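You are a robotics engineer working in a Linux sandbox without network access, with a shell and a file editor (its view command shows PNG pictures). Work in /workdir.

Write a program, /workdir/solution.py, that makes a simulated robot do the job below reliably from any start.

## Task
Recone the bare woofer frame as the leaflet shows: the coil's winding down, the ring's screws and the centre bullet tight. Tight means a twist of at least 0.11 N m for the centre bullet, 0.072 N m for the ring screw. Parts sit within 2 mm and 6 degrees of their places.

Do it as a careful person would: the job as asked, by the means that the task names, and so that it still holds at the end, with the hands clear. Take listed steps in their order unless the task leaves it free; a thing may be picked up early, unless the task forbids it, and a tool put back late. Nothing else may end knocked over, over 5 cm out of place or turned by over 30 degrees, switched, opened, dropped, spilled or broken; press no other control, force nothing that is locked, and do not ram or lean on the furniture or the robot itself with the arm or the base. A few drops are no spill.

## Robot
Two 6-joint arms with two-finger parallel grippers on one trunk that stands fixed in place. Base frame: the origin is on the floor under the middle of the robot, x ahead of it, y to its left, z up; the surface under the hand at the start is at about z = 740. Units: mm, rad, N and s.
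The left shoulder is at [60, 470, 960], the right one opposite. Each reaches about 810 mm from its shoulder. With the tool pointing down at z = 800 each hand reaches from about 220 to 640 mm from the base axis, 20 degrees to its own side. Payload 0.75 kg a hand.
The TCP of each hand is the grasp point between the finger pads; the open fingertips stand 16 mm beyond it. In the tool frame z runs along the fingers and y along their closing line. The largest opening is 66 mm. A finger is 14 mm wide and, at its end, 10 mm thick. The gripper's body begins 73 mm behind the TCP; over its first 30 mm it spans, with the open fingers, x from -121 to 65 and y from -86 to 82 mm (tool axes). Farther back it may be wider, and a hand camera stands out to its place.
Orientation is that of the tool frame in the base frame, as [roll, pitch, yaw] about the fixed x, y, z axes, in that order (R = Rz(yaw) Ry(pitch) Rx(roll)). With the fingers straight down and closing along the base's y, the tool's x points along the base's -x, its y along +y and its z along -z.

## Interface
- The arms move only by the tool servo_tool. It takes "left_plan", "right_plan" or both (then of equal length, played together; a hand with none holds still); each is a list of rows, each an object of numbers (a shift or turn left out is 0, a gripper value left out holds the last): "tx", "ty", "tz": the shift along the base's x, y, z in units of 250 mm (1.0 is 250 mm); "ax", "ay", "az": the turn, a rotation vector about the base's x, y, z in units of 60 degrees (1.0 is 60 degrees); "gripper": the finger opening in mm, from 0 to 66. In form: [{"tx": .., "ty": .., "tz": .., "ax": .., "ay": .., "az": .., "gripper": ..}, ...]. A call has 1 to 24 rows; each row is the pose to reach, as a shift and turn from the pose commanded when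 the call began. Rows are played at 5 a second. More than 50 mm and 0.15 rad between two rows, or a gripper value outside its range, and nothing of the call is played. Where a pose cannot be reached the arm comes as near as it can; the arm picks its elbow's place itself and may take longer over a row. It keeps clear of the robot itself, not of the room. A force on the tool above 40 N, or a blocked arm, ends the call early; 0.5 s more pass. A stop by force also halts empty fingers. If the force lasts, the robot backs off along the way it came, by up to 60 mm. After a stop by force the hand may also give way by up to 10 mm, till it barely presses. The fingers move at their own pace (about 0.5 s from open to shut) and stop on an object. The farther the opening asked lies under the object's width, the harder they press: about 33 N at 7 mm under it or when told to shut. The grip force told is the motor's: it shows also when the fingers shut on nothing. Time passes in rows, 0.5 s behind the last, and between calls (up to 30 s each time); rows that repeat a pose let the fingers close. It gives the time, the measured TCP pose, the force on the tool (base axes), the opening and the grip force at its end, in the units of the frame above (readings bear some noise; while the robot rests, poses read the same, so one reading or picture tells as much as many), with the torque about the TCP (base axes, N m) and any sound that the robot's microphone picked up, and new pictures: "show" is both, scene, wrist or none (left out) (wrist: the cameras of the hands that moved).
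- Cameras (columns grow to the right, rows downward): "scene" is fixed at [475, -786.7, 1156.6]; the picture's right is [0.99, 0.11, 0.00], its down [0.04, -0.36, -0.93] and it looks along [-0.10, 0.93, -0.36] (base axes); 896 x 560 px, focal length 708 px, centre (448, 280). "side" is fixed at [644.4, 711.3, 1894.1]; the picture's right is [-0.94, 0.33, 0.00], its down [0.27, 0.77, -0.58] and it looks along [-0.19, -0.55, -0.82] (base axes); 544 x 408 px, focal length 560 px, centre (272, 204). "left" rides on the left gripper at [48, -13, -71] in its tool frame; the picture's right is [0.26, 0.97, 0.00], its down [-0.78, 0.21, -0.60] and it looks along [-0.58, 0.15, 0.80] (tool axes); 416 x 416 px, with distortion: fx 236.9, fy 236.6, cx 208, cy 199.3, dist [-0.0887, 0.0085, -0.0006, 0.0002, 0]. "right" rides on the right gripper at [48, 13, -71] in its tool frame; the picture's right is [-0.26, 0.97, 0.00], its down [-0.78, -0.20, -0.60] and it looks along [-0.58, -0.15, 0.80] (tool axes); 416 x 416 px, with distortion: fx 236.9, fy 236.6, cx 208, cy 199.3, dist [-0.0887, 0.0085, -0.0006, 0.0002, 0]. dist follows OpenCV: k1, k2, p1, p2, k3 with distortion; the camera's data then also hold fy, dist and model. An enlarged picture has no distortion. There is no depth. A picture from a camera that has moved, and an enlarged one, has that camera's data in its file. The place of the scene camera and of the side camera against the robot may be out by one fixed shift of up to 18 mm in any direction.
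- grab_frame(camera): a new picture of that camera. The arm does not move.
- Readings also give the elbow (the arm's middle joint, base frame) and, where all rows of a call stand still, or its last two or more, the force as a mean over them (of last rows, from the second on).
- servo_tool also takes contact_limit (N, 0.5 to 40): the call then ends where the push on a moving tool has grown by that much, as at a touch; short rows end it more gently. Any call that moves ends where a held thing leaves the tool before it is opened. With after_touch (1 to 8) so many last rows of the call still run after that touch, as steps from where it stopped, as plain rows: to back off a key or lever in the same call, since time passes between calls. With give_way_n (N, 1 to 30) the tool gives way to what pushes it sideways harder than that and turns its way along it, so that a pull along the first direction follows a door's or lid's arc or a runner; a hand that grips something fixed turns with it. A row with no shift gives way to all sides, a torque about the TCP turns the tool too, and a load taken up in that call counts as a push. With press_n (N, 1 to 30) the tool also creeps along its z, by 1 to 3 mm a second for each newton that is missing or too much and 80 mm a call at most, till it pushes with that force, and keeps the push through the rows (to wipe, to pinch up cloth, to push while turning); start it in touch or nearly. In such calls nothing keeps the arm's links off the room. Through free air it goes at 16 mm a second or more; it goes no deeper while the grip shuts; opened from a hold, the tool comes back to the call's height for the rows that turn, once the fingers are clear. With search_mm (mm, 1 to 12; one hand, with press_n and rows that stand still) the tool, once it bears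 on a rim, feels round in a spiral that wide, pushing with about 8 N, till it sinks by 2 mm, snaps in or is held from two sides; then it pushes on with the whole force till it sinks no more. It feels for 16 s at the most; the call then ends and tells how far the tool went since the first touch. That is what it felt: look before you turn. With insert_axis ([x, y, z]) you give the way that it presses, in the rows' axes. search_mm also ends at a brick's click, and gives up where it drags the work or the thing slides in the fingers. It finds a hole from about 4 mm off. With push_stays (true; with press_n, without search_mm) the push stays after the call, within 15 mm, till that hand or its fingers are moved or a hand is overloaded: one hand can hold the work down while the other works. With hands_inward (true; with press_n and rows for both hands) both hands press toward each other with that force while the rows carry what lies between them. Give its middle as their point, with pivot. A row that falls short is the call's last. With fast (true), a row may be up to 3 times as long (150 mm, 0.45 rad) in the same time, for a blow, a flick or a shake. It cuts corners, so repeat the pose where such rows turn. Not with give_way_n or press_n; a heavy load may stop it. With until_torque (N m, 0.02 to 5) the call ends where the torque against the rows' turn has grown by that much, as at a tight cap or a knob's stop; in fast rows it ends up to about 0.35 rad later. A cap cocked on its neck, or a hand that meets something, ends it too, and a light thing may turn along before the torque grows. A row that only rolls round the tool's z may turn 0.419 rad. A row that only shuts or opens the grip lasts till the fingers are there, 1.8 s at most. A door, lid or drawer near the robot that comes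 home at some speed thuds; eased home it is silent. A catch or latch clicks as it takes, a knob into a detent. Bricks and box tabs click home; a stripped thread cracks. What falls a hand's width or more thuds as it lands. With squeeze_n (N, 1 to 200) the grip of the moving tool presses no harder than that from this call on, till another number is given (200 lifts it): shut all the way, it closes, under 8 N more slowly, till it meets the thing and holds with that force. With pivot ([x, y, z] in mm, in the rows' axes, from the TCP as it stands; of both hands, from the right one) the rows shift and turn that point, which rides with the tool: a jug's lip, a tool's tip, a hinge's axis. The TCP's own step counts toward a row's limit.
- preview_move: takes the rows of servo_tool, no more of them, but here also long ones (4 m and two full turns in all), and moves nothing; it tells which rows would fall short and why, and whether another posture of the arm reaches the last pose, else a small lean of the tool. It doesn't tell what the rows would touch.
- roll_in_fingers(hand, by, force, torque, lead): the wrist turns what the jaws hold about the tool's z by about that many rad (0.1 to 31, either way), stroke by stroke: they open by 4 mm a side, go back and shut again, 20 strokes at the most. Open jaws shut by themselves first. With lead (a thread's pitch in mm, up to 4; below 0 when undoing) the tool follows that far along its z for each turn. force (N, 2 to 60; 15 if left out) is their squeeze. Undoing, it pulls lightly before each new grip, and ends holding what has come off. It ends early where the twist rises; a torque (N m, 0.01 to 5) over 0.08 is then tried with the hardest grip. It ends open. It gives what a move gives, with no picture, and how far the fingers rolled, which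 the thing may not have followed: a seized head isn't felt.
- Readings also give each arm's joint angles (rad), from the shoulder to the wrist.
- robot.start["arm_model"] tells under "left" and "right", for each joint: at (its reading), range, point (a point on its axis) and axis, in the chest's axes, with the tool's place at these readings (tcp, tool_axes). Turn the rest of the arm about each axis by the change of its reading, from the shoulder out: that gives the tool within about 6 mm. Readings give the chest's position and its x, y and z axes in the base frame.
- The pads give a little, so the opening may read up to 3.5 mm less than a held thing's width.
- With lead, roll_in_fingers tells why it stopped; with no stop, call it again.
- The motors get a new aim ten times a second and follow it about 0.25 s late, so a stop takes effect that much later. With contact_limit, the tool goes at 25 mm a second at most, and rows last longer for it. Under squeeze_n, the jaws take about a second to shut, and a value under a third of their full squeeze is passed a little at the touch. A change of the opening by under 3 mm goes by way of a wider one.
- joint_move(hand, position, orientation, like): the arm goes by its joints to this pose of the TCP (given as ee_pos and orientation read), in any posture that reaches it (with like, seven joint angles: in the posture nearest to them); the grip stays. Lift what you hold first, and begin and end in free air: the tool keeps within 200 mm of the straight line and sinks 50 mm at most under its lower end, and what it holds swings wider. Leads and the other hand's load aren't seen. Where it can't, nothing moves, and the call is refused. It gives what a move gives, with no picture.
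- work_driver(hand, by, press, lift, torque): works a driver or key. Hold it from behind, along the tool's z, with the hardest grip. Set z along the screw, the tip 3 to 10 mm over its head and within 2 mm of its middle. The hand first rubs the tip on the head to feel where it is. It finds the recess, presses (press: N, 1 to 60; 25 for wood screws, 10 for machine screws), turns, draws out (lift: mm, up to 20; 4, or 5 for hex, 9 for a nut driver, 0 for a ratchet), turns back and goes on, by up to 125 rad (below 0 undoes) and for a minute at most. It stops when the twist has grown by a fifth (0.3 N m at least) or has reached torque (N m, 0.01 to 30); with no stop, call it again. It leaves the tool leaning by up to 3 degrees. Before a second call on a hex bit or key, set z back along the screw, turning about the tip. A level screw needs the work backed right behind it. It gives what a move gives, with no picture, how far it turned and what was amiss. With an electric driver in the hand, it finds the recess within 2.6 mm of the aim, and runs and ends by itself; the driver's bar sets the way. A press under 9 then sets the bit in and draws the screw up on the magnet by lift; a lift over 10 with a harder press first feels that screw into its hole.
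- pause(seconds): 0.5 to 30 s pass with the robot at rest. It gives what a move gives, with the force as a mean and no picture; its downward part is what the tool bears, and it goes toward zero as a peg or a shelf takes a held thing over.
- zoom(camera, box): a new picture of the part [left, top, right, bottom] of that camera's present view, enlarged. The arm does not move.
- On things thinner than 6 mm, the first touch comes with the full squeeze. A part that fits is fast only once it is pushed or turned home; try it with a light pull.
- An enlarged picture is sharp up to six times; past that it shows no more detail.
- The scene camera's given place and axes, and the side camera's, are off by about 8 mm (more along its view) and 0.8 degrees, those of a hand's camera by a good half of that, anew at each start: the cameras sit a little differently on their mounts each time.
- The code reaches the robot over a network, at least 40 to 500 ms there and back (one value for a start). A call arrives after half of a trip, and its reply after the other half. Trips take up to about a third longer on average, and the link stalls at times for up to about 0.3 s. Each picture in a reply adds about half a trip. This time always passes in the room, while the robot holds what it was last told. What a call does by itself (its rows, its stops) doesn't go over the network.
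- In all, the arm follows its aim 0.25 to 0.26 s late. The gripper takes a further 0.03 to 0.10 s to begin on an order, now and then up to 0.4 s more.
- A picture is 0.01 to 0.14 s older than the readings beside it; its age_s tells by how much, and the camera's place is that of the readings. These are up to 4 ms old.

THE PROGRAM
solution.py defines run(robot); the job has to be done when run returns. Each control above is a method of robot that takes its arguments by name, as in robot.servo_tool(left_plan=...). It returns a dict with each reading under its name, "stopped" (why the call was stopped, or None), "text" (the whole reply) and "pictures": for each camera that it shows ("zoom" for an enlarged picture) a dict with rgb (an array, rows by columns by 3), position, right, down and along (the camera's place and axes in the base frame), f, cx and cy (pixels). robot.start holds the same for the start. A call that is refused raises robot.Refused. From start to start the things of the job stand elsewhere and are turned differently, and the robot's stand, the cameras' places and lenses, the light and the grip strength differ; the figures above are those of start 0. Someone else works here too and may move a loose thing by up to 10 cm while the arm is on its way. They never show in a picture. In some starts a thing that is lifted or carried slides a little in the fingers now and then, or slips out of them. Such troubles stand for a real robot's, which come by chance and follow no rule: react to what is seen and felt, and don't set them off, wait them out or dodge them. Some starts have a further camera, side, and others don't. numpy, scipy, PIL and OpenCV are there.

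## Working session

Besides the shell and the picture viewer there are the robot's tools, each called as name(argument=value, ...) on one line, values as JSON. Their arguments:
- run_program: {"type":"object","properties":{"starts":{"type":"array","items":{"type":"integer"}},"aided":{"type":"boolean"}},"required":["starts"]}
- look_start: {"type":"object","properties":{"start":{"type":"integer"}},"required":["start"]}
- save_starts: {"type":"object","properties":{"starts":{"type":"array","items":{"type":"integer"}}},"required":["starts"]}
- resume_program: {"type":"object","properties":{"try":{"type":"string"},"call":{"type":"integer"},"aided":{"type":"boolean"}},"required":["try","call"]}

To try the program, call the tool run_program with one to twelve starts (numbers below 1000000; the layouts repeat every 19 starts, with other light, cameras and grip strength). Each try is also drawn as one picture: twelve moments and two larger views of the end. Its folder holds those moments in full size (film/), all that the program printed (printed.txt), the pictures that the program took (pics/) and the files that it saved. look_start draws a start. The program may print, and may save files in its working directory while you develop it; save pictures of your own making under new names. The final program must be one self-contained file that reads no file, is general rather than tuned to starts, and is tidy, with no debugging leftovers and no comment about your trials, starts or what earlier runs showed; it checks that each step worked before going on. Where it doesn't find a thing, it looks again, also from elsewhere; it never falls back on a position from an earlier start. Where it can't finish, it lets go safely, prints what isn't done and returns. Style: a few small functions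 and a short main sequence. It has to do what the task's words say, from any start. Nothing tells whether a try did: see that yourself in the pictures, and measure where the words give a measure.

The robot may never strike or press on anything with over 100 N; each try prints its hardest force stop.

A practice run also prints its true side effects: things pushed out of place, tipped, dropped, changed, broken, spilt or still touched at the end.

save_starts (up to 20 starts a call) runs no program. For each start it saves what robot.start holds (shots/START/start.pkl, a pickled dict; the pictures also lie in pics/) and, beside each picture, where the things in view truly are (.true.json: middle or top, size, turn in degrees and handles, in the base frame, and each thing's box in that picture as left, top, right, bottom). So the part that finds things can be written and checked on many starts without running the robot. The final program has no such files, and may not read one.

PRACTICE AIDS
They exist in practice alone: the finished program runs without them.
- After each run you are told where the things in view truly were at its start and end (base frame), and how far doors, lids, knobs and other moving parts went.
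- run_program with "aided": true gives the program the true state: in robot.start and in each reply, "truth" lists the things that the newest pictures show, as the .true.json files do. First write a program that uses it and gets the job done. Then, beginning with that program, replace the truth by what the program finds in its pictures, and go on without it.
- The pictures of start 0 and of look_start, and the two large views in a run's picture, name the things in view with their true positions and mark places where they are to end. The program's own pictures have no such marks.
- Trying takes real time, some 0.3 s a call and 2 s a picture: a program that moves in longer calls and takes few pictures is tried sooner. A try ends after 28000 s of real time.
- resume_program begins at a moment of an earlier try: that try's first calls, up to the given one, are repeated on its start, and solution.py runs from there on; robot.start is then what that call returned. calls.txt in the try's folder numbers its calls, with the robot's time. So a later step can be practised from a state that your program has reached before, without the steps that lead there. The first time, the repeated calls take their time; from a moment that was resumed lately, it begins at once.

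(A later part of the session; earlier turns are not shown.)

```bash
cd /workdir && cat > dev/q82.py <<'EOF'
import re,glob,sys,numpy as np
rows=[]
for f in sorted(glob.glob(sys.argv[1] if len(sys.argv)>1 else 'runs/03[23]_start*/out.txt')):
    cur=None; S=[]; pend=[]
    for l in open(f):
        if l.startswith('> tighten'):
            cur='bullet' if 'bullet' in l else 'screw'; key=l.split('cpu')[1].split(None,1)[1]
            if not S or S[-1][0]!=key: S.append([key,[]])
        m=re.match(r'\s+roll (\d+) (\S+) (\S+) (\{.*\}) tw (\S+) (STOP)?',l)
        if m and float(m[2])>0: pend.append((float(m[3]),float(m[5])))
        m=re.match(r'\s+ST turned (\S+) held (\w+) \[(.*)\] \[(.*)\]',l)
        if m:
            y=re.findall(r'[-\d.]+',m[4].replace('float64',''))
            if cur=='screw': S[-1][1].append((float(m[1]),m[2]=='True',float(y[0]) if y else np.nan,pend))
            pend=[]
    for k,s in S:
        if not s: continue
        tot=[s[0][3][0][0]]
        for a,b in zip(s,s[1:]): tot.append(tot[-1]+np.radians((a[2]-b[2]+60)%360-60))
        rows.append((tot[-1],f[5:8]+f[14:-8],' '.join(f"{t:.1f}({'+'.join('%.1f'%r[0] for r in x[3])}{'*'*x[1]} {x[3][-1][1]:.2f})" for t,x in zip(tot,s) if x[0]>30),round(tot[7]-s[7][0],1) if len(s)>7 else None))
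for r in sorted(rows,key=lambda r:np.nan_to_num(r[0])): print('%.1f'%r[0],r[1],r[3],r[2])
EOF
python3 dev/q82.py
```

```text
36.9 03381 -0.0 32.2(3.6 -0.07) 34.5(0.0+2.4* 0.00) 36.9(0.0+2.4* -0.06)
37.9 03269 0.0 32.3(3.6 -0.06) 35.9(3.6 -0.01) 37.8(0.4+2.4* -0.13) 37.9(0.5+2.4* -0.05)
37.9 03266 0.0 32.3(3.6 -0.03) 35.9(3.6 0.02) 37.9(0.9+2.4* -0.13) 37.9(0.1+2.4* -0.14)
38.0 03379 -0.0 32.2(3.6 -0.03) 35.8(3.6 0.03) 38.0(3.1+0.5* -0.08) 38.0(0.1+2.4* -0.11)
38.0 03264 -0.0 32.3(3.6 0.04) 35.9(3.6 -0.01) 38.0(2.3+1.3* -0.05) 38.0(2.2+1.4* -0.02) 38.0(0.2+2.4* 0.04)
38.0 03376 -0.0 32.3(3.6 0.02) 35.9(3.6 0.01) 38.0(2.6+1.0* -0.10) 38.0(0.2+2.4* 0.01)
38.0 03379 -0.0 32.2(3.6 -0.09) 35.8(3.6 -0.06) 37.9(3.6 -0.04) 38.0(1.2+2.4* -0.03) 38.0(0.4+2.4* -0.07)
38.1 03395 -0.0 32.3(3.6 0.02) 35.9(3.6 -0.04) 38.0(1.9+1.7* -0.05) 38.0(3.6 -0.03) 38.1(0.7+2.4* -0.12) 38.1(0.2+2.4* -0.02)
38.1 03398 -0.0 32.3(3.6 -0.07) 35.9(3.6 -0.03) 38.0(0.9+2.4* -0.14) 38.1(0.0+2.4* -0.04)
38.1 03398 0.0 32.3(3.6 -0.07) 35.9(2.7+0.9* -0.07) 38.1(1.0+2.4* -0.11)
38.1 03395 -0.0 32.2(3.6 -0.06) 35.8(3.6 0.00) 38.1(3.1+0.5* -0.08) 38.1(0.1+2.4* -0.04)
38.1 03264 -0.0 32.3(3.6 -0.01) 35.9(3.6 0.00) 38.1(2.2+1.4* -0.04) 38.1(0.2+2.4* -0.02)
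38.1 03393 -0.0 32.3(3.6 -0.02) 35.6(0.9+2.4* -0.05) 38.1(1.6+1.9* -0.11) 38.1(0.1+2.4* -0.11)
38.1 03395 -0.1 32.2(3.6 -0.01) 35.8(3.6 -0.09) 38.0(3.6 -0.07) 38.1(0.1+2.4* -0.07) 38.1(3.6 -0.02) 38.1(3.6 -0.14) 38.1(3.6 -0.09)
38.2 03377 0.0 32.3(3.6 -0.06) 35.9(1.9+1.7* 0.03) 38.1(1.0+2.4* -0.08) 38.2(0.1+2.4* -0.19)
38.2 03376 -0.1 32.2(3.6 -0.05) 35.8(2.7+0.9* -0.09) 38.1(2.1+1.4* -0.11) 38.2(0.2+2.4* -0.06)
38.2 03387 -0.1 32.2(3.6 -0.07) 34.6(0.1+2.4* -0.09) 37.9(2.2+1.4* -0.07) 38.2(0.0+2.4* -0.09)
38.2 03377 -0.0 32.2(3.6 0.01) 35.8(3.6 -0.04) 38.2(1.0+2.4* -0.13) 38.2(0.1+2.4* -0.12)
38.2 03377 0.0 32.3(3.6 0.01) 35.9(1.8+1.8* 0.02) 38.2(0.9+2.4* -0.16)
38.2 03273 -0.1 32.2(3.6 -0.01) 35.8(3.6 -0.10) 38.1(3.5+0.1* -0.20) 38.2(3.6 -0.10) 38.2(0.5+2.4* -0.05) 38.2(1.2+2.4* -0.12) 38.2(1.9+1.7* -0.06) 38.2(3.6 -0.08)
38.3 03273 0.0 32.3(3.6 -0.05) 35.8(3.6 -0.03) 38.3(2.4+1.2* -0.13) 38.3(0.1+2.4* -0.05)
38.3 03267 -0.0 32.2(3.6 0.00) 35.8(1.7+1.9* -0.01) 38.3(1.0+2.4* -0.03)
38.3 03376 0.1 32.3(3.6 -0.01) 35.9(3.6 -0.01) 38.2(2.2+1.4* -0.13) 38.3(1.0+2.4* -0.08)
38.3 03267 -0.1 32.2(3.6 0.04) 35.8(3.6 0.01) 38.2(2.4+1.2* -0.14) 38.3(1.3+2.2* -0.06) 38.3(0.2+2.4* -0.05)
38.4 03379 0.0 32.4(3.6 -0.03) 35.9(3.6 -0.03) 38.3(3.5+0.1* -0.11) 38.4(0.2+2.4* -0.10)
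38.4 03264 0.0 32.3(3.6 -0.00) 35.9(1.9+1.7* 0.01) 38.4(2.7+0.9* -0.07) 38.4(0.3+2.4* -0.01)
38.4 03264 0.1 32.4(3.6 -0.03) 36.0(3.6 0.05) 38.3(3.6 0.01) 38.3(3.6 -0.11) 38.3(1.0+2.4* -0.14) 38.4(3.6 -0.00) 38.4(1.1+2.4* -0.11) 38.4(3.6 -0.06)
38.5 03269 0.0 32.3(3.6 -0.06) 35.9(3.6 -0.03) 38.2(1.0+2.4* -0.11) 38.3(2.1+1.5* -0.11) 38.4(1.5+2.1* -0.02) 38.4(1.5+2.1* -0.08) 38.4(3.6 -0.02) 38.4(0.2+2.4* -0.10) 38.5(0.3+2.4* -0.11)
38.5 03389 -0.0 32.3(3.6 -0.02) 35.9(3.6 -0.08) 38.3(0.1+2.4* -0.03) 38.5(0.1+2.4* -0.04)
38.5 03389 -0.0 32.3(3.6 0.00) 35.9(1.3+2.3* -0.06) 38.4(1.0+2.4* -0.07) 38.5(0.5+2.4* -0.12)
38.5 03393 -0.1 32.2(3.6 0.05) 35.7(1.2+2.4* 0.01) 38.5(2.9+0.7* -0.12) 38.5(0.6+2.4* -0.08)
38.6 03265 -0.0 32.3(3.6 -0.07) 35.9(3.6 -0.04) 38.4(1.1+2.4* -0.18) 38.6(0.1+2.4* -0.12)
38.6 03273 -0.1 32.2(3.6 -0.05) 35.8(3.6 -0.09) 38.5(2.2+1.4* -0.11) 38.6(0.5+2.4* -0.16)
38.6 03273 0.1 32.4(3.6 -0.01) 35.9(2.2+1.4* -0.09) 38.5(3.6 -0.13) 38.6(0.3+2.4* -0.13) 38.6(0.2+2.4* -0.09)
38.6 03382 0.0 32.3(3.6 -0.02) 35.9(3.6 -0.04) 38.4(2.6+1.0* -0.08) 38.6(0.2+2.4* -0.12)
38.6 03259 0.0 32.3(3.6 -0.08) 35.9(3.6 -0.03) 38.6(3.6 -0.04) 38.6(1.3+2.3* -0.01) 38.6(0.1+2.4* -0.19)
38.6 03275 -0.0 32.1(3.6 -0.02) 35.7(3.6 0.01) 38.2(1.5+2.1* -0.08) 38.4(2.1+1.4* -0.10) 38.5(1.5+2.1* -0.18) 38.5(3.6 -0.14) 38.6(0.1+2.4* -0.17) 38.6(2.2+1.4* -0.09) 38.6(0.5+2.4* -0.11)
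38.7 03265 -0.1 32.2(3.6 -0.10) 35.8(2.3+1.3* -0.04) 38.3(1.5+2.1* -0.04) 38.5(1.1+2.4* 0.03) 38.7(0.6+2.4* -0.11)
38.7 03393 -0.0 32.3(3.6 0.02) 35.8(3.6 -0.07) 38.7(2.2+1.3* -0.08) 38.7(0.9+2.4* -0.05)
38.8 03269 -0.0 32.3(3.6 -0.09) 35.9(3.6 0.05) 38.8(2.0+1.6* -0.12) 38.8(0.3+2.4* -0.11)
38.8 03382 -0.1 32.2(3.6 0.05) 35.8(3.6 -0.06) 38.3(3.0+0.6* -0.06) 38.8(0.1+2.4* -0.14)
38.8 03272 -0.0 32.3(3.6 -0.01) 35.9(3.6 -0.09) 38.6(1.1+2.4* -0.16) 38.8(1.8+1.8* -0.21) 38.8(1.0+2.4* -0.17)
38.9 03387 -0.0 32.2(3.6 -0.06) 35.8(3.6 0.05) 38.4(2.6+1.0* -0.10) 38.9(0.3+2.4* -0.18)
38.9 03266 -0.1 32.2(3.6 -0.03) 35.8(3.6 -0.06) 38.9(0.9+2.4* -0.11) 38.9(0.1+2.4* -0.10)
39.0 03259 -0.1 32.2(3.6 -0.05) 35.8(2.5+1.0* -0.06) 38.9(1.1+2.4* -0.10) 39.0(1.1+2.4* -0.11) 39.0(1.1+2.4* -0.19) 39.0(0.1+2.3* -0.05) 39.0(1.1+2.4* -0.12) 39.0(0.3+2.4* -0.04)
39.0 03393 -0.1 32.3(3.6 0.03) 35.9(3.6 -0.05) 38.9(3.3+0.3* -0.08) 39.0(0.1+2.4* -0.15)
39.0 03275 -0.0 32.3(3.6 0.02) 35.9(3.6 -0.04) 38.9(2.8+0.8* -0.09) 39.0(2.0+1.5* -0.15) 39.0(1.1+2.4* -0.05) 39.0(0.1+2.4* -0.06)
39.1 03387 -0.0 32.2(3.6 -0.06) 35.9(1.6+2.0* -0.05) 39.0(1.0+2.4* -0.04) 39.1(0.2+2.4* -0.06)
39.1 03380 -0.0 32.3(3.6 -0.02) 35.8(3.6 -0.05) 39.1(1.0+2.4* -0.08) 39.1(0.2+2.4* -0.06)
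39.2 03275 -0.1 32.2(3.6 0.02) 35.8(3.6 -0.01) 38.9(3.6 -0.17) 39.1(1.3+2.3* -0.05) 39.1(1.0+2.4* -0.11) 39.1(1.7+1.9* -0.04) 39.2(3.6 -0.14) 39.2(3.6 -0.13)
39.2 03381 -0.0 32.2(3.6 -0.06) 35.8(3.6 -0.02) 38.7(3.6 -0.05) 39.0(0.3+2.4* -0.06) 39.2(0.1+2.4* -0.03)
39.2 03381 -0.1 32.2(3.6 -0.08) 35.8(3.6 -0.04) 38.9(3.3+0.3* -0.09) 38.9(3.3+0.3* -0.09) 39.2(0.1+2.4* -0.11)
39.2 03398 0.0 32.3(3.6 -0.04) 35.9(3.6 -0.02) 39.2(3.3+0.3* -0.07) 39.2(0.6+2.4* -0.10)
39.2 03395 -0.1 32.2(3.6 -0.05) 35.5(1.0+2.4* -0.01) 38.8(3.6 -0.09) 39.2(0.3+2.4* -0.14) 39.2(0.2+2.4* -0.11)
39.3 03381 -0.1 32.2(3.6 -0.09) 35.8(3.6+0.1* -0.06) 39.0(1.5+2.1* -0.09) 39.1(1.5+2.1* -0.18) 39.2(3.5+0.1* -0.09) 39.2(1.0+2.4* -0.11) 39.3(1.1+2.4* -0.12) 39.3(0.6+2.4* -0.09)
39.4 03259 0.1 32.3(3.6 -0.05) 35.9(3.6 -0.01) 38.9(1.2+2.4* -0.16) 39.4(0.7+2.4* -0.16)
39.4 03390 -0.1 32.2(3.6 -0.02) 35.7(3.6 0.03) 38.9(3.6 -0.11) 39.1(3.4+0.2* -0.22) 39.1(3.6 -0.03) 39.2(0.2+2.4* -0.22) 39.3(3.4+0.2* -0.17) 39.4(3.6 -0.14)
39.5 03377 -0.0 32.3(3.6 0.02) 35.9(3.6 0.03) 39.3(3.6 -0.05) 39.5(0.5+2.4* -0.04) 39.5(0.3+2.4* -0.16)
39.6 03265 -0.1 32.2(3.6 -0.04) 35.8(3.3+0.3* -0.05) 39.0(3.5+0.1* -0.13) 39.6(1.2+2.4* -0.12) 39.6(0.1+2.4* -0.18)
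39.6 03269 0.1 32.3(3.6 -0.08) 34.7(0.1+2.4* -0.07) 38.3(2.8+0.8* -0.05) 39.2(3.6 -0.13) 39.6(0.2+2.4* -0.08) 39.6(0.1+2.4* -0.12)
39.6 03376 -0.0 32.3(3.6 0.01) 35.9(3.6 -0.04) 39.0(3.6 -0.14) 39.0(1.3+2.3* -0.05) 39.1(1.1+2.4* -0.09) 39.4(3.6 -0.01) 39.6(3.6 -0.04)
39.6 03266 -0.1 32.2(3.6 0.05) 35.8(3.6 -0.07) 39.0(3.6 -0.15) 39.3(0.1+2.4* -0.11) 39.6(0.1+2.4* -0.18)
39.7 03265 0.0 32.3(3.6 -0.02) 35.8(3.6 -0.03) 39.0(3.6 -0.04) 39.4(0.2+2.4* -0.09) 39.5(1.1+2.4* -0.06) 39.5(1.2+2.3* -0.10) 39.7(0.3+2.4* -0.10)
40.7 03267 -0.1 32.2(3.6 -0.07) 35.8(1.2+2.4* -0.06) 39.3(3.6 -0.09) 40.7(1.3+2.3* -0.07) 40.7(0.1+2.4* -0.14)
40.7 03266 -0.0 32.3(3.6 -0.01) 34.7(0.1+2.4* -0.01) 38.3(3.6 0.01) 40.7(1.0+2.4* -0.08) 40.7(0.1+2.4* -0.13)
40.9 03382 -0.0 32.3(3.6 -0.02) 35.8(1.9+1.7* -0.03) 39.4(2.4+1.2* -0.06) 40.6(1.3+2.3* -0.08) 40.9(0.1+2.4* -0.25)
41.5 03390 -0.2 32.1(3.6 -0.04) 35.7(3.6 -0.02) 39.3(3.6 0.03) 41.5(2.5+1.1* -0.11) 41.5(3.6 -0.16) 41.5(0.2+2.4* -0.07) 41.5(3.6 -0.12)
41.5 03390 -0.1 32.1(3.6 -0.03) 35.8(3.4+0.2* -0.04) 39.4(3.6 -0.01) 41.5(0.9+2.4* -0.11) 41.5(0.1+2.4* -0.06)
41.6 03389 0.0 32.3(3.6 -0.01) 35.9(2.3+1.3* 0.01) 39.5(3.6 -0.07) 41.6(2.5+1.1* -0.10) 41.6(0.1+2.4* -0.04)
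41.7 03379 -0.1 32.2(3.6 -0.03) 35.8(3.6 -0.00) 39.4(3.6 -0.05) 41.6(1.8+1.8* -0.01) 41.7(0.2+2.4* -0.13)
41.7 03398 0.0 32.4(3.6 0.05) 35.9(2.0+1.6* -0.03) 39.6(3.6+0.1* -0.04) 41.7(1.9+1.7* -0.11) 41.7(0.1+2.4* -0.10)
41.7 03389 -0.0 32.3(3.6 0.02) 35.8(3.6 -0.03) 38.3(0.1+2.4* -0.08) 41.6(2.3+1.3* -0.13) 41.7(0.1+2.4* -0.07)
41.8 03272 -0.0 32.3(3.6 -0.08) 35.8(3.6 -0.09) 38.8(0.7+2.4* -0.12) 41.7(1.9+1.7* -0.16) 41.8(0.0+2.4* -0.18)
41.8 03380 0.1 32.3(3.6 -0.02) 35.7(1.0+2.4* -0.02) 39.3(1.8+1.8* -0.10) 41.8(1.0+2.4* -0.25) 41.8(0.1+2.4* -0.04)
41.8 03380 0.0 32.3(3.6 -0.07) 35.8(3.6 -0.04) 39.4(1.1+2.4* -0.08) 41.8(0.1+2.4* -0.03)
42.1 03267 -0.0 32.2(3.6 0.01) 35.7(3.6 0.01) 39.2(3.6 -0.02) 41.5(2.1+1.4* -0.13) 42.1(0.3+2.4* -0.06)
42.1 03272 -0.3 32.0(3.6 -0.07) 35.5(3.6 0.01) 39.1(3.6 0.00) 41.4(2.0+1.6* -0.12) 41.9(1.0+2.4* -0.17) 42.1(0.2+2.4* -0.14)
42.2 03272 -0.0 32.3(3.6 -0.03) 35.9(2.4+1.1* -0.05) 39.5(3.6 -0.11) 41.7(2.2+1.4* -0.10) 42.2(0.1+2.4* -0.17)
42.2 03390 0.2 32.5(3.6 -0.07) 36.0(3.6 -0.02) 39.6(3.6 -0.07) 42.1(3.6 -0.10) 42.0(3.2+0.4* -0.04) 42.1(1.3+2.3* -0.06) 42.2(3.6 -0.09)
42.5 03380 0.6 32.9(3.6 -0.02) 36.5(3.6 -0.05) 40.1(2.5+1.1* 0.01) 42.5(1.0+2.4* -0.15)
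42.5 03259 0.4 32.7(3.6 -0.04) 36.3(3.6 -0.01) 39.5(0.9+2.4* 0.01) 42.5(1.0+2.4* -0.16)
42.8 03382 -0.1 32.3(3.6 0.04) 35.8(3.6 -0.07) 39.4(2.0+1.5* 0.03) 42.5(3.3+0.3* -0.11) 42.8(0.1+2.4* -0.08)
43.7 03387 0.9 33.2(3.6 -0.06) 36.7(1.3+2.3* -0.02) 40.3(2.0+1.6* -0.06) 43.2(2.2+1.4* -0.08) 43.4(1.5+2.1* -0.12) 43.7(0.1+2.4* -0.10)
49.4 03275 0.2 32.5(3.6 -0.01) 36.0(3.6 -0.02) 38.0(0.1+2.4* -0.02) 37.8(0.0+2.4* 0.02) 41.3(3.6+0.1* -0.13) 44.8(2.8+0.8* -0.04) 48.4(2.8+0.8* -0.10) 49.2(1.1+2.4* -0.06) 49.4(0.2+2.4* -0.06)
```

```bash
cd /workdir && cat build.sh && wc -l src/*.py && cat src/i_handling.py
```

```text
#!/bin/bash
# build.sh: final program;  build.sh dev/eN.py: program + recorder + experiment
cd /workdir; if [ -n "$1" ]; then cat src/*.py dev/rec.py dev/aid.py dev/trace.py "$@" > solution.py; else cat src/*.py > solution.py; fi; python3 -m py_compile solution.py
   91 src/a_geometry.py
  188 src/b_arm.py
  150 src/c_parts.py
  137 src/d_vision.py
  149 src/e_finding.py
  201 src/f_planning.py
   69 src/g_calibrate.py
  111 src/h_survey.py
  264 src/i_handling.py
   60 src/z_main.py
 1420 total


# ---------------------------------------------------------------- handling

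HOPS = [(0, 0), (0, 0), (0.8, 0), (-0.8, 0), (0, 0.8), (0, -0.8)]


def gauge_grip(arm, *others):
    """Measures how the held part sits in the fingers, as before or slid or tipped in them; returns whether it shows there."""
    def tipped(*turns):
        pinch = pose(shape.grip_height * UP)
        return [nudged(before @ pinch, np.r_[0, 0, 0, tool[:3, :2] @ angles]) @ inv(pinch) for angles in turns if shape is SCREW]

    shape, tool = arm.load.shape, arm.tool()
    before = tool @ arm.load.at
    likely = [shifted(before, -slid * UP) for slid in (0, 3, 6, 9)] + tipped((-0.08, 0), (0.08, 0))
    unlikely = [shifted(before, dragged * min(shape.radius / 2, 5) * tool[:3, 0]) for dragged in (-1, 1)]
    unlikely += tipped(*product((-0.16, 0, 0.16), (-0.2, 0, 0.2)))
    views = [eyed(viewer, Part(shape, likely[1]), 9) for viewer in (arm, *others)]
    spread = {RING: [2, 0.6, 1.5, 0.03, 0.06, 0.03], SCREW: [1.5, 0.6, 0.5, 0.02, 0.06, 0]}.get(shape, [2, 0.6, 1.5, 0.01, 0.06, 0])
    spread = np.multiply(spread, 1 if others or shape is not RING else [1, 1, 0, 0, 0, 1])
    for poses in (likely, unlikely):
        guesses = [Part(shape, at, arm.load.sunk) for at in poses]
        shares = [refit(guess, views, spread, axes=tool[:3, :3]) for guess in guesses]
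        if any(shares):
            shares[0] += 0.1 * (poses is likely)
            arm.load.at = inv(tool) @ guesses[np.argmax(shares)].at
            return True
    return False


def pinched(part, tool, spot):
    """A part's pose in the tool once the fingers have centred this spot of it. They square it, but tip a screw that stands on its end."""
    held = inv(tool) @ part.at
    axis, spot_held = held[:3, 2], placed(held, spot)
    lean = spot_held[1] / SCREW.grip_height if part.shape is SCREW and part.at[2, 2] > 0.9 else np.arcsin(axis[1])
    rotation = turn(lean * np.cross([0, 1, 0], axis) / norm(axis[::2])) @ held[:3, :3]
    return pose(spot_held * [1, 0, 1] - rotation @ spot, rotation)


def pick(arm, room, part, grip):
    shape, leans = part.shape, part.shape.leans / 5
    spread = np.array([3, 3, 60 * leans, leans, leans, 0.04])
    arm.grip(breadth(shape, grip) + 14)
    travel(arm, room, standoff(part.at @ grip))
    views = [eyed(arm, part, 10)]
    found = refit(part, views, spread, (6, 4, 2, 1, 0.5)) or shape is SCREW and slide(part, views) and refit(part, views, spread)
    if not found or shape is COIL and upend(part, views):
        raise Trouble(f"the {shape.name} is not as it was")
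    arm.move(part.at @ grip @ pose([0, 0, -19]), pace=15)
    if not refit(part, [eyed(arm, part)], spread / 2, least=0.8 * shape.least):
        raise Trouble(f"the {shape.name} is no longer under the hand")
    if arm.approach(part.at @ grip, (part.at @ grip)[:3, 2]) > min(shape.height / 4 + 1.5, 8):
        raise Trouble(f"the hand was held up over the {shape.name}")
    arm.grip(0, squeeze_n=20)
    arm.grip(0, squeeze_n=200 if shape in (RING, SCREW) or arm.opening > shape.width + 2 else 20)
    if not shape.width - 4 < arm.opening < breadth(shape, grip) + 2:
        raise Trouble(f"the fingers missed the {shape.name}")
    arm.load = Part(shape, pinched(part, arm.tool(), placed(grip, TIP)))
    arm.move(shifted(arm.tool(), 30 * UP), pace=10)
    gauge_grip(arm)


def aim_screw(arm, room, place):
    """Checks that the held screw still hangs straight, and corrects the woofer's place by a close look at the hole."""
    if not gauge_grip(arm):
        raise Trouble("the screw has swung in the fingers")
    expected = room.woofer.at @ shifted(place, (SCREW.entry - SCREW.seat) * UP)
    hole = Part(HOLE, expected)
    view = eyed(arm, hole)
    view.blank(placed(arm.tool(), arm.load.hull()))
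    refit(hole, [view], [1, 1, 0.7, 0, 0, 0], (2, 1, 0.5))
    room.woofer.at = shifted(room.woofer.at, gap(expected, hole.at)[:3] * [1, 1, 0])


def insert(arm, room, place):
    """Sets the held part on its seat in the woofer, feeling round for the way in if it catches."""
    shape, woofer = arm.load.shape, room.woofer
    place = inv(woofer.at) @ easiest(arm, room, Part(shape, woofer.at @ place), inv(arm.load.at))[1]

    def over(height, hop=(0, 0)):
        return shifted(woofer.at @ place, [*hop, height - shape.seat]) @ inv(arm.load.at)

    for hop in HOPS:
        arm.load.sunk = 0
        travel(arm, room, lifted(arm, over(105), 0))
        watch_woofer(arm, room)
        gauge_grip(arm, *[room.other(arm)] * (shape is not SCREW))
        high = lifted(arm, over(105), 0)
        arm.follow(arm.line(high) + arm.line(over(shape.entry + 21, hop), 15, high))
        aim_screw(arm, room, place) if shape is SCREW else gauge_grip(arm)
        arm.approach(over(shape.entry + 1, hop), push=shape.push)
        if arm.approach(over(shape.seat, hop), till=shape.drop, push=shape.push, pace=3) < shape.proud:
            arm.load.sunk = shape.sunk
            if shape is not SCREW or gauge_grip(arm):
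                return
        arm.move(shifted(arm.tool(), (shape.entry - shape.seat + 6) * UP), pace=10)
    raise Trouble(f"the {shape.name} does not go down to its seat")


def let_go(arm):
    arm.load = None
    arm.relax()
    arm.grip(min(arm.opening + 12, 66))
    arm.move(standoff(arm.tool()), pace=12)


def set_down(arm, room, part):
    """Sets the held part down on the bench, in this pose or a like one."""
    part.at = easiest(arm, room, part, inv(arm.load.at))[1]
    travel(arm, room, shifted(part.at, 25 * UP) @ inv(arm.load.at))
    arm.approach(part.at @ inv(arm.load.at), till=-1, push=0.5, pace=4)
    room.parts.append(part)


def seated(room, part, place):
    miss = (room.woofer.at @ place - part.at)[:3]
    return norm(miss[:2, 3]) < 2 and abs(miss[2, 3]) < 2 and norm(miss[:, 2]) < 6 * DEGREE


def sighted(arm, room, shape, place):
    """The part that was just let go at a place in the woofer, as it shows from where the hand is or else from closer views."""
    watch_woofer(arm, room)
    part = Part(shape, room.woofer.at @ place, shape.sunk)
    views = [eyed(viewer, part) for viewer in room.arms]
    if refit(part, views, [2, 2, 3, 0.04, 0.04, 0.02 * (shape is RING)], least=0.8 * shape.least) and seated(room, part, place):
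        return part
    return examine(room, shape, placed(room.woofer.at, place[:3, 3]), shape.sunk)


def carry(room, parts, places):
    """Takes one of the parts to one of the places in the woofer, or a stop nearer to that, and looks where it has got to."""
    arm, part, grip, goal = plan(room, parts, places)
    try:
        try:
            pick(arm, room, part, grip)
        finally:
            room.parts.remove(part)
        if isinstance(goal, Part):
            return set_down(arm, room, goal)
        insert(arm, room, places[goal])
    except Trouble:
        if arm.load:
            stops = stops_for(room, part) if part.shape is SCREW or room.inside(part) else []
            set_down(arm, room, min(stops, key=lambda stop: easiest(arm, room, stop, inv(arm.load.at))[0], default=part))
        raise
    finally:
        let_go(arm)
    if part.shape is RING:
        room.woofer.shape = RINGED_FRAME
    room.add(sighted(arm, room, part.shape, places[goal]))


# ---------------------------------------------------------------- tightening

ROLLS = np.arange(-2.7, 2.71, 0.3)


def stances(room, part):
    """Ways to turn a part: their cost, the arm, the tool's pose in the woofer at the start of a stroke, and the stroke's angle.

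    A stroke should not begin or end with the fingers straight across the ring, where they could slip down astride it.
    """
    spot, posts = placed(room.woofer.at, np.r_[part.at[:2, 3], part.shape.turn_height]), room.posts([room.woofer])
    for arm in room.arms:
        for tilt in np.radians([0, 1, 2]):
            rotation = hand_down(heading(spot - arm.shoulder), tilt)
            tool = pose(spot - rotation @ [0, 0, 16], rotation)
            if arm.span(tool) < 580:
                rolled = [tool @ pose(rotation=about_z(angle)) for angle in ROLLS]
                clear = [room.crowding(hand_points(arm, there, part.shape.width + 10), posts) < 0.2 for there in rolled]
                across = [abs((spot - room.woofer.middle())[:2] @ there[:2, 1]) > 0.96 * HOLE_CIRCLE for there in rolled]
                for first, last in combinations(range(len(ROLLS)), 2):
                    sweep, aside = ROLLS[last] - ROLLS[first], abs(ROLLS[last] + ROLLS[first])
                    if sweep < 3.7 and all(clear[first:last + 1]):
                        cost = arm.awkwardness(tool) + 8 * tilt + 1 / sweep + aside / 100 + 0.1 * (across[first] or across[last])
                        yield cost, arm, inv(room.woofer.at) @ rolled[first], sweep


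def draw_near(room, part):
    """Slides the woofer a little, by its ring, toward the arm that is nearest to a part in it."""
    wrist = placed(room.woofer.at, np.r_[part.at[:2, 3], part.shape.turn_height + HAND + 16])
    arm = min(room.arms, key=lambda arm: norm(arm.shoulder - wrist))
    pull = level(heading(arm.shoulder - wrist)) * np.clip(norm(arm.shoulder - wrist) - 568, 15, 45)
    tools = [at @ grip_on(RING, 0, side=side) for at in Part(RING, pose(68 * UP)).like_poses() for side in (-1, 1)]
    tool = min(tools, key=lambda tool: arm.awkwardness(room.woofer.at @ tool) - (room.woofer.at @ tool)[:3, 3] @ pull / 1000)
    arm.grip(RING.width + 12)
    travel(arm, room, shifted(room.woofer.at @ tool, 45 * UP))
    watch_woofer(arm, room)
    arm.move(shifted(room.woofer.at @ tool, 18 * UP), pace=15)
    arm.approach(room.woofer.at @ tool)
    arm.grip(0, squeeze_n=20)
    start = arm.tool()
    arm.move(shifted(start, pull), pace=5)
    room.woofer.at = shifted(room.woofer.at, gap(start, arm.tool())[:3] * [1, 1, 0])
    let_go(arm)


def roll(arm, angle, opening, pace=0.4, **options):
    """Opens or shuts the fingers and turns the hand about them; returns how far it turned."""
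    count, start = int(abs(angle) / pace) + 1, arm.q[5]
    steps = [np.r_[0, 0, 0, arm.command[:3, 2] * angle * i / count] for i in range(count + 1)]
    arm.play(steps[:1] + steps[:23], gripper=opening, **options)
    return arm.q[5] - start


def take_stance(room, part):
    """Brings the open fingers down round a threaded part; returns the arm, its pose and the angle of its strokes."""
    if not any(stances(room, part)):
        draw_near(room, part)
    _, arm, tool, sweep = min(stances(room, part), key=lambda option: option[0], default=[None] * 4)
    if not arm:
        raise Trouble(f"no arm can turn the {part.shape.name}")
    arm.grip(part.shape.width + 16)
    travel(arm, room, lifted(arm, shifted(room.woofer.at @ tool, 45 * UP), 0))
    arm.order(forward(arm.q), arm.angles)
    watch_woofer(arm, room)
    tool = room.woofer.at @ tool
    if not arm.move(shifted(tool, 18 * UP), pace=12) or arm.approach(tool, till=0.5, push=0.5) > 4:
        raise Trouble(f"the hand was held up over the {part.shape.name}")
    arm.grip(part.shape.width + 6)
    return arm, tool, sweep


def stroke(arm, part, sweep):
    """Grips and turns, near the thread's end only till the part holds against its twist; returns whether it held, and whether at once."""
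    shape, command = part.shape, arm.command
    arm.grip(0, squeeze_n=200)
    if abs(arm.opening - shape.width + 1) > 3:
        raise Trouble(f"the fingers missed the {shape.name}")
    gently = {"pace": shape.pace, "until_torque": shape.torque} if part.turned + sweep > shape.thread - 3 else {}
    turned = roll(arm, sweep, 0, **gently)
    part.turned, held = part.turned + turned, bool(arm.reply["stopped"])
    if held:  # the stop has turned it back a little
        arm.order(command @ pose(rotation=about_z(turned)), arm.angles)
        roll(arm, min(shape.cinch, max(sweep - turned, 0.1)), 0)
    return held, turned < 1 and arm.opening > shape.width - 4


def run_down(arm, part, tool, sweep):
    """Turns a part down its thread, stroke by stroke, till it holds twice running or the full grip has slipped round it."""
    shape, angle, held_before = part.shape, arm.q[5], False
    for _ in range(int(shape.thread / sweep) + 12):
        arm.hover(shifted(tool, min(part.turned / shape.thread, 1) * (shape.home - shape.seat) * UP))
        held, at_once = stroke(arm, part, sweep)
        if held and held_before and at_once or not held and part.turned > shape.thread + 10 and arm.opening > shape.width - 4:
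            return
        held_before = held
        roll(arm, angle - arm.q[5], shape.width + 6)
    raise Trouble(f"the {shape.name} does not get tight")


def tighten(room, part):
    """Tightens a part, whose pose is given in the woofer, and looks whether it has gone all the way down."""
    shape, part.turned = part.shape, min(part.turned, part.shape.thread)
    arm, tool, sweep = take_stance(room, part)
    try:
        run_down(arm, part, tool, sweep)
    finally:
        let_go(arm)
    home = shifted(part.at, (shape.home - shape.seat) * UP)
    seen = sighted(arm, room, shape, home)
    if not seen or not seated(room, seen, home):
        raise Trouble(f"the {shape.name} has not gone all the way down")
```

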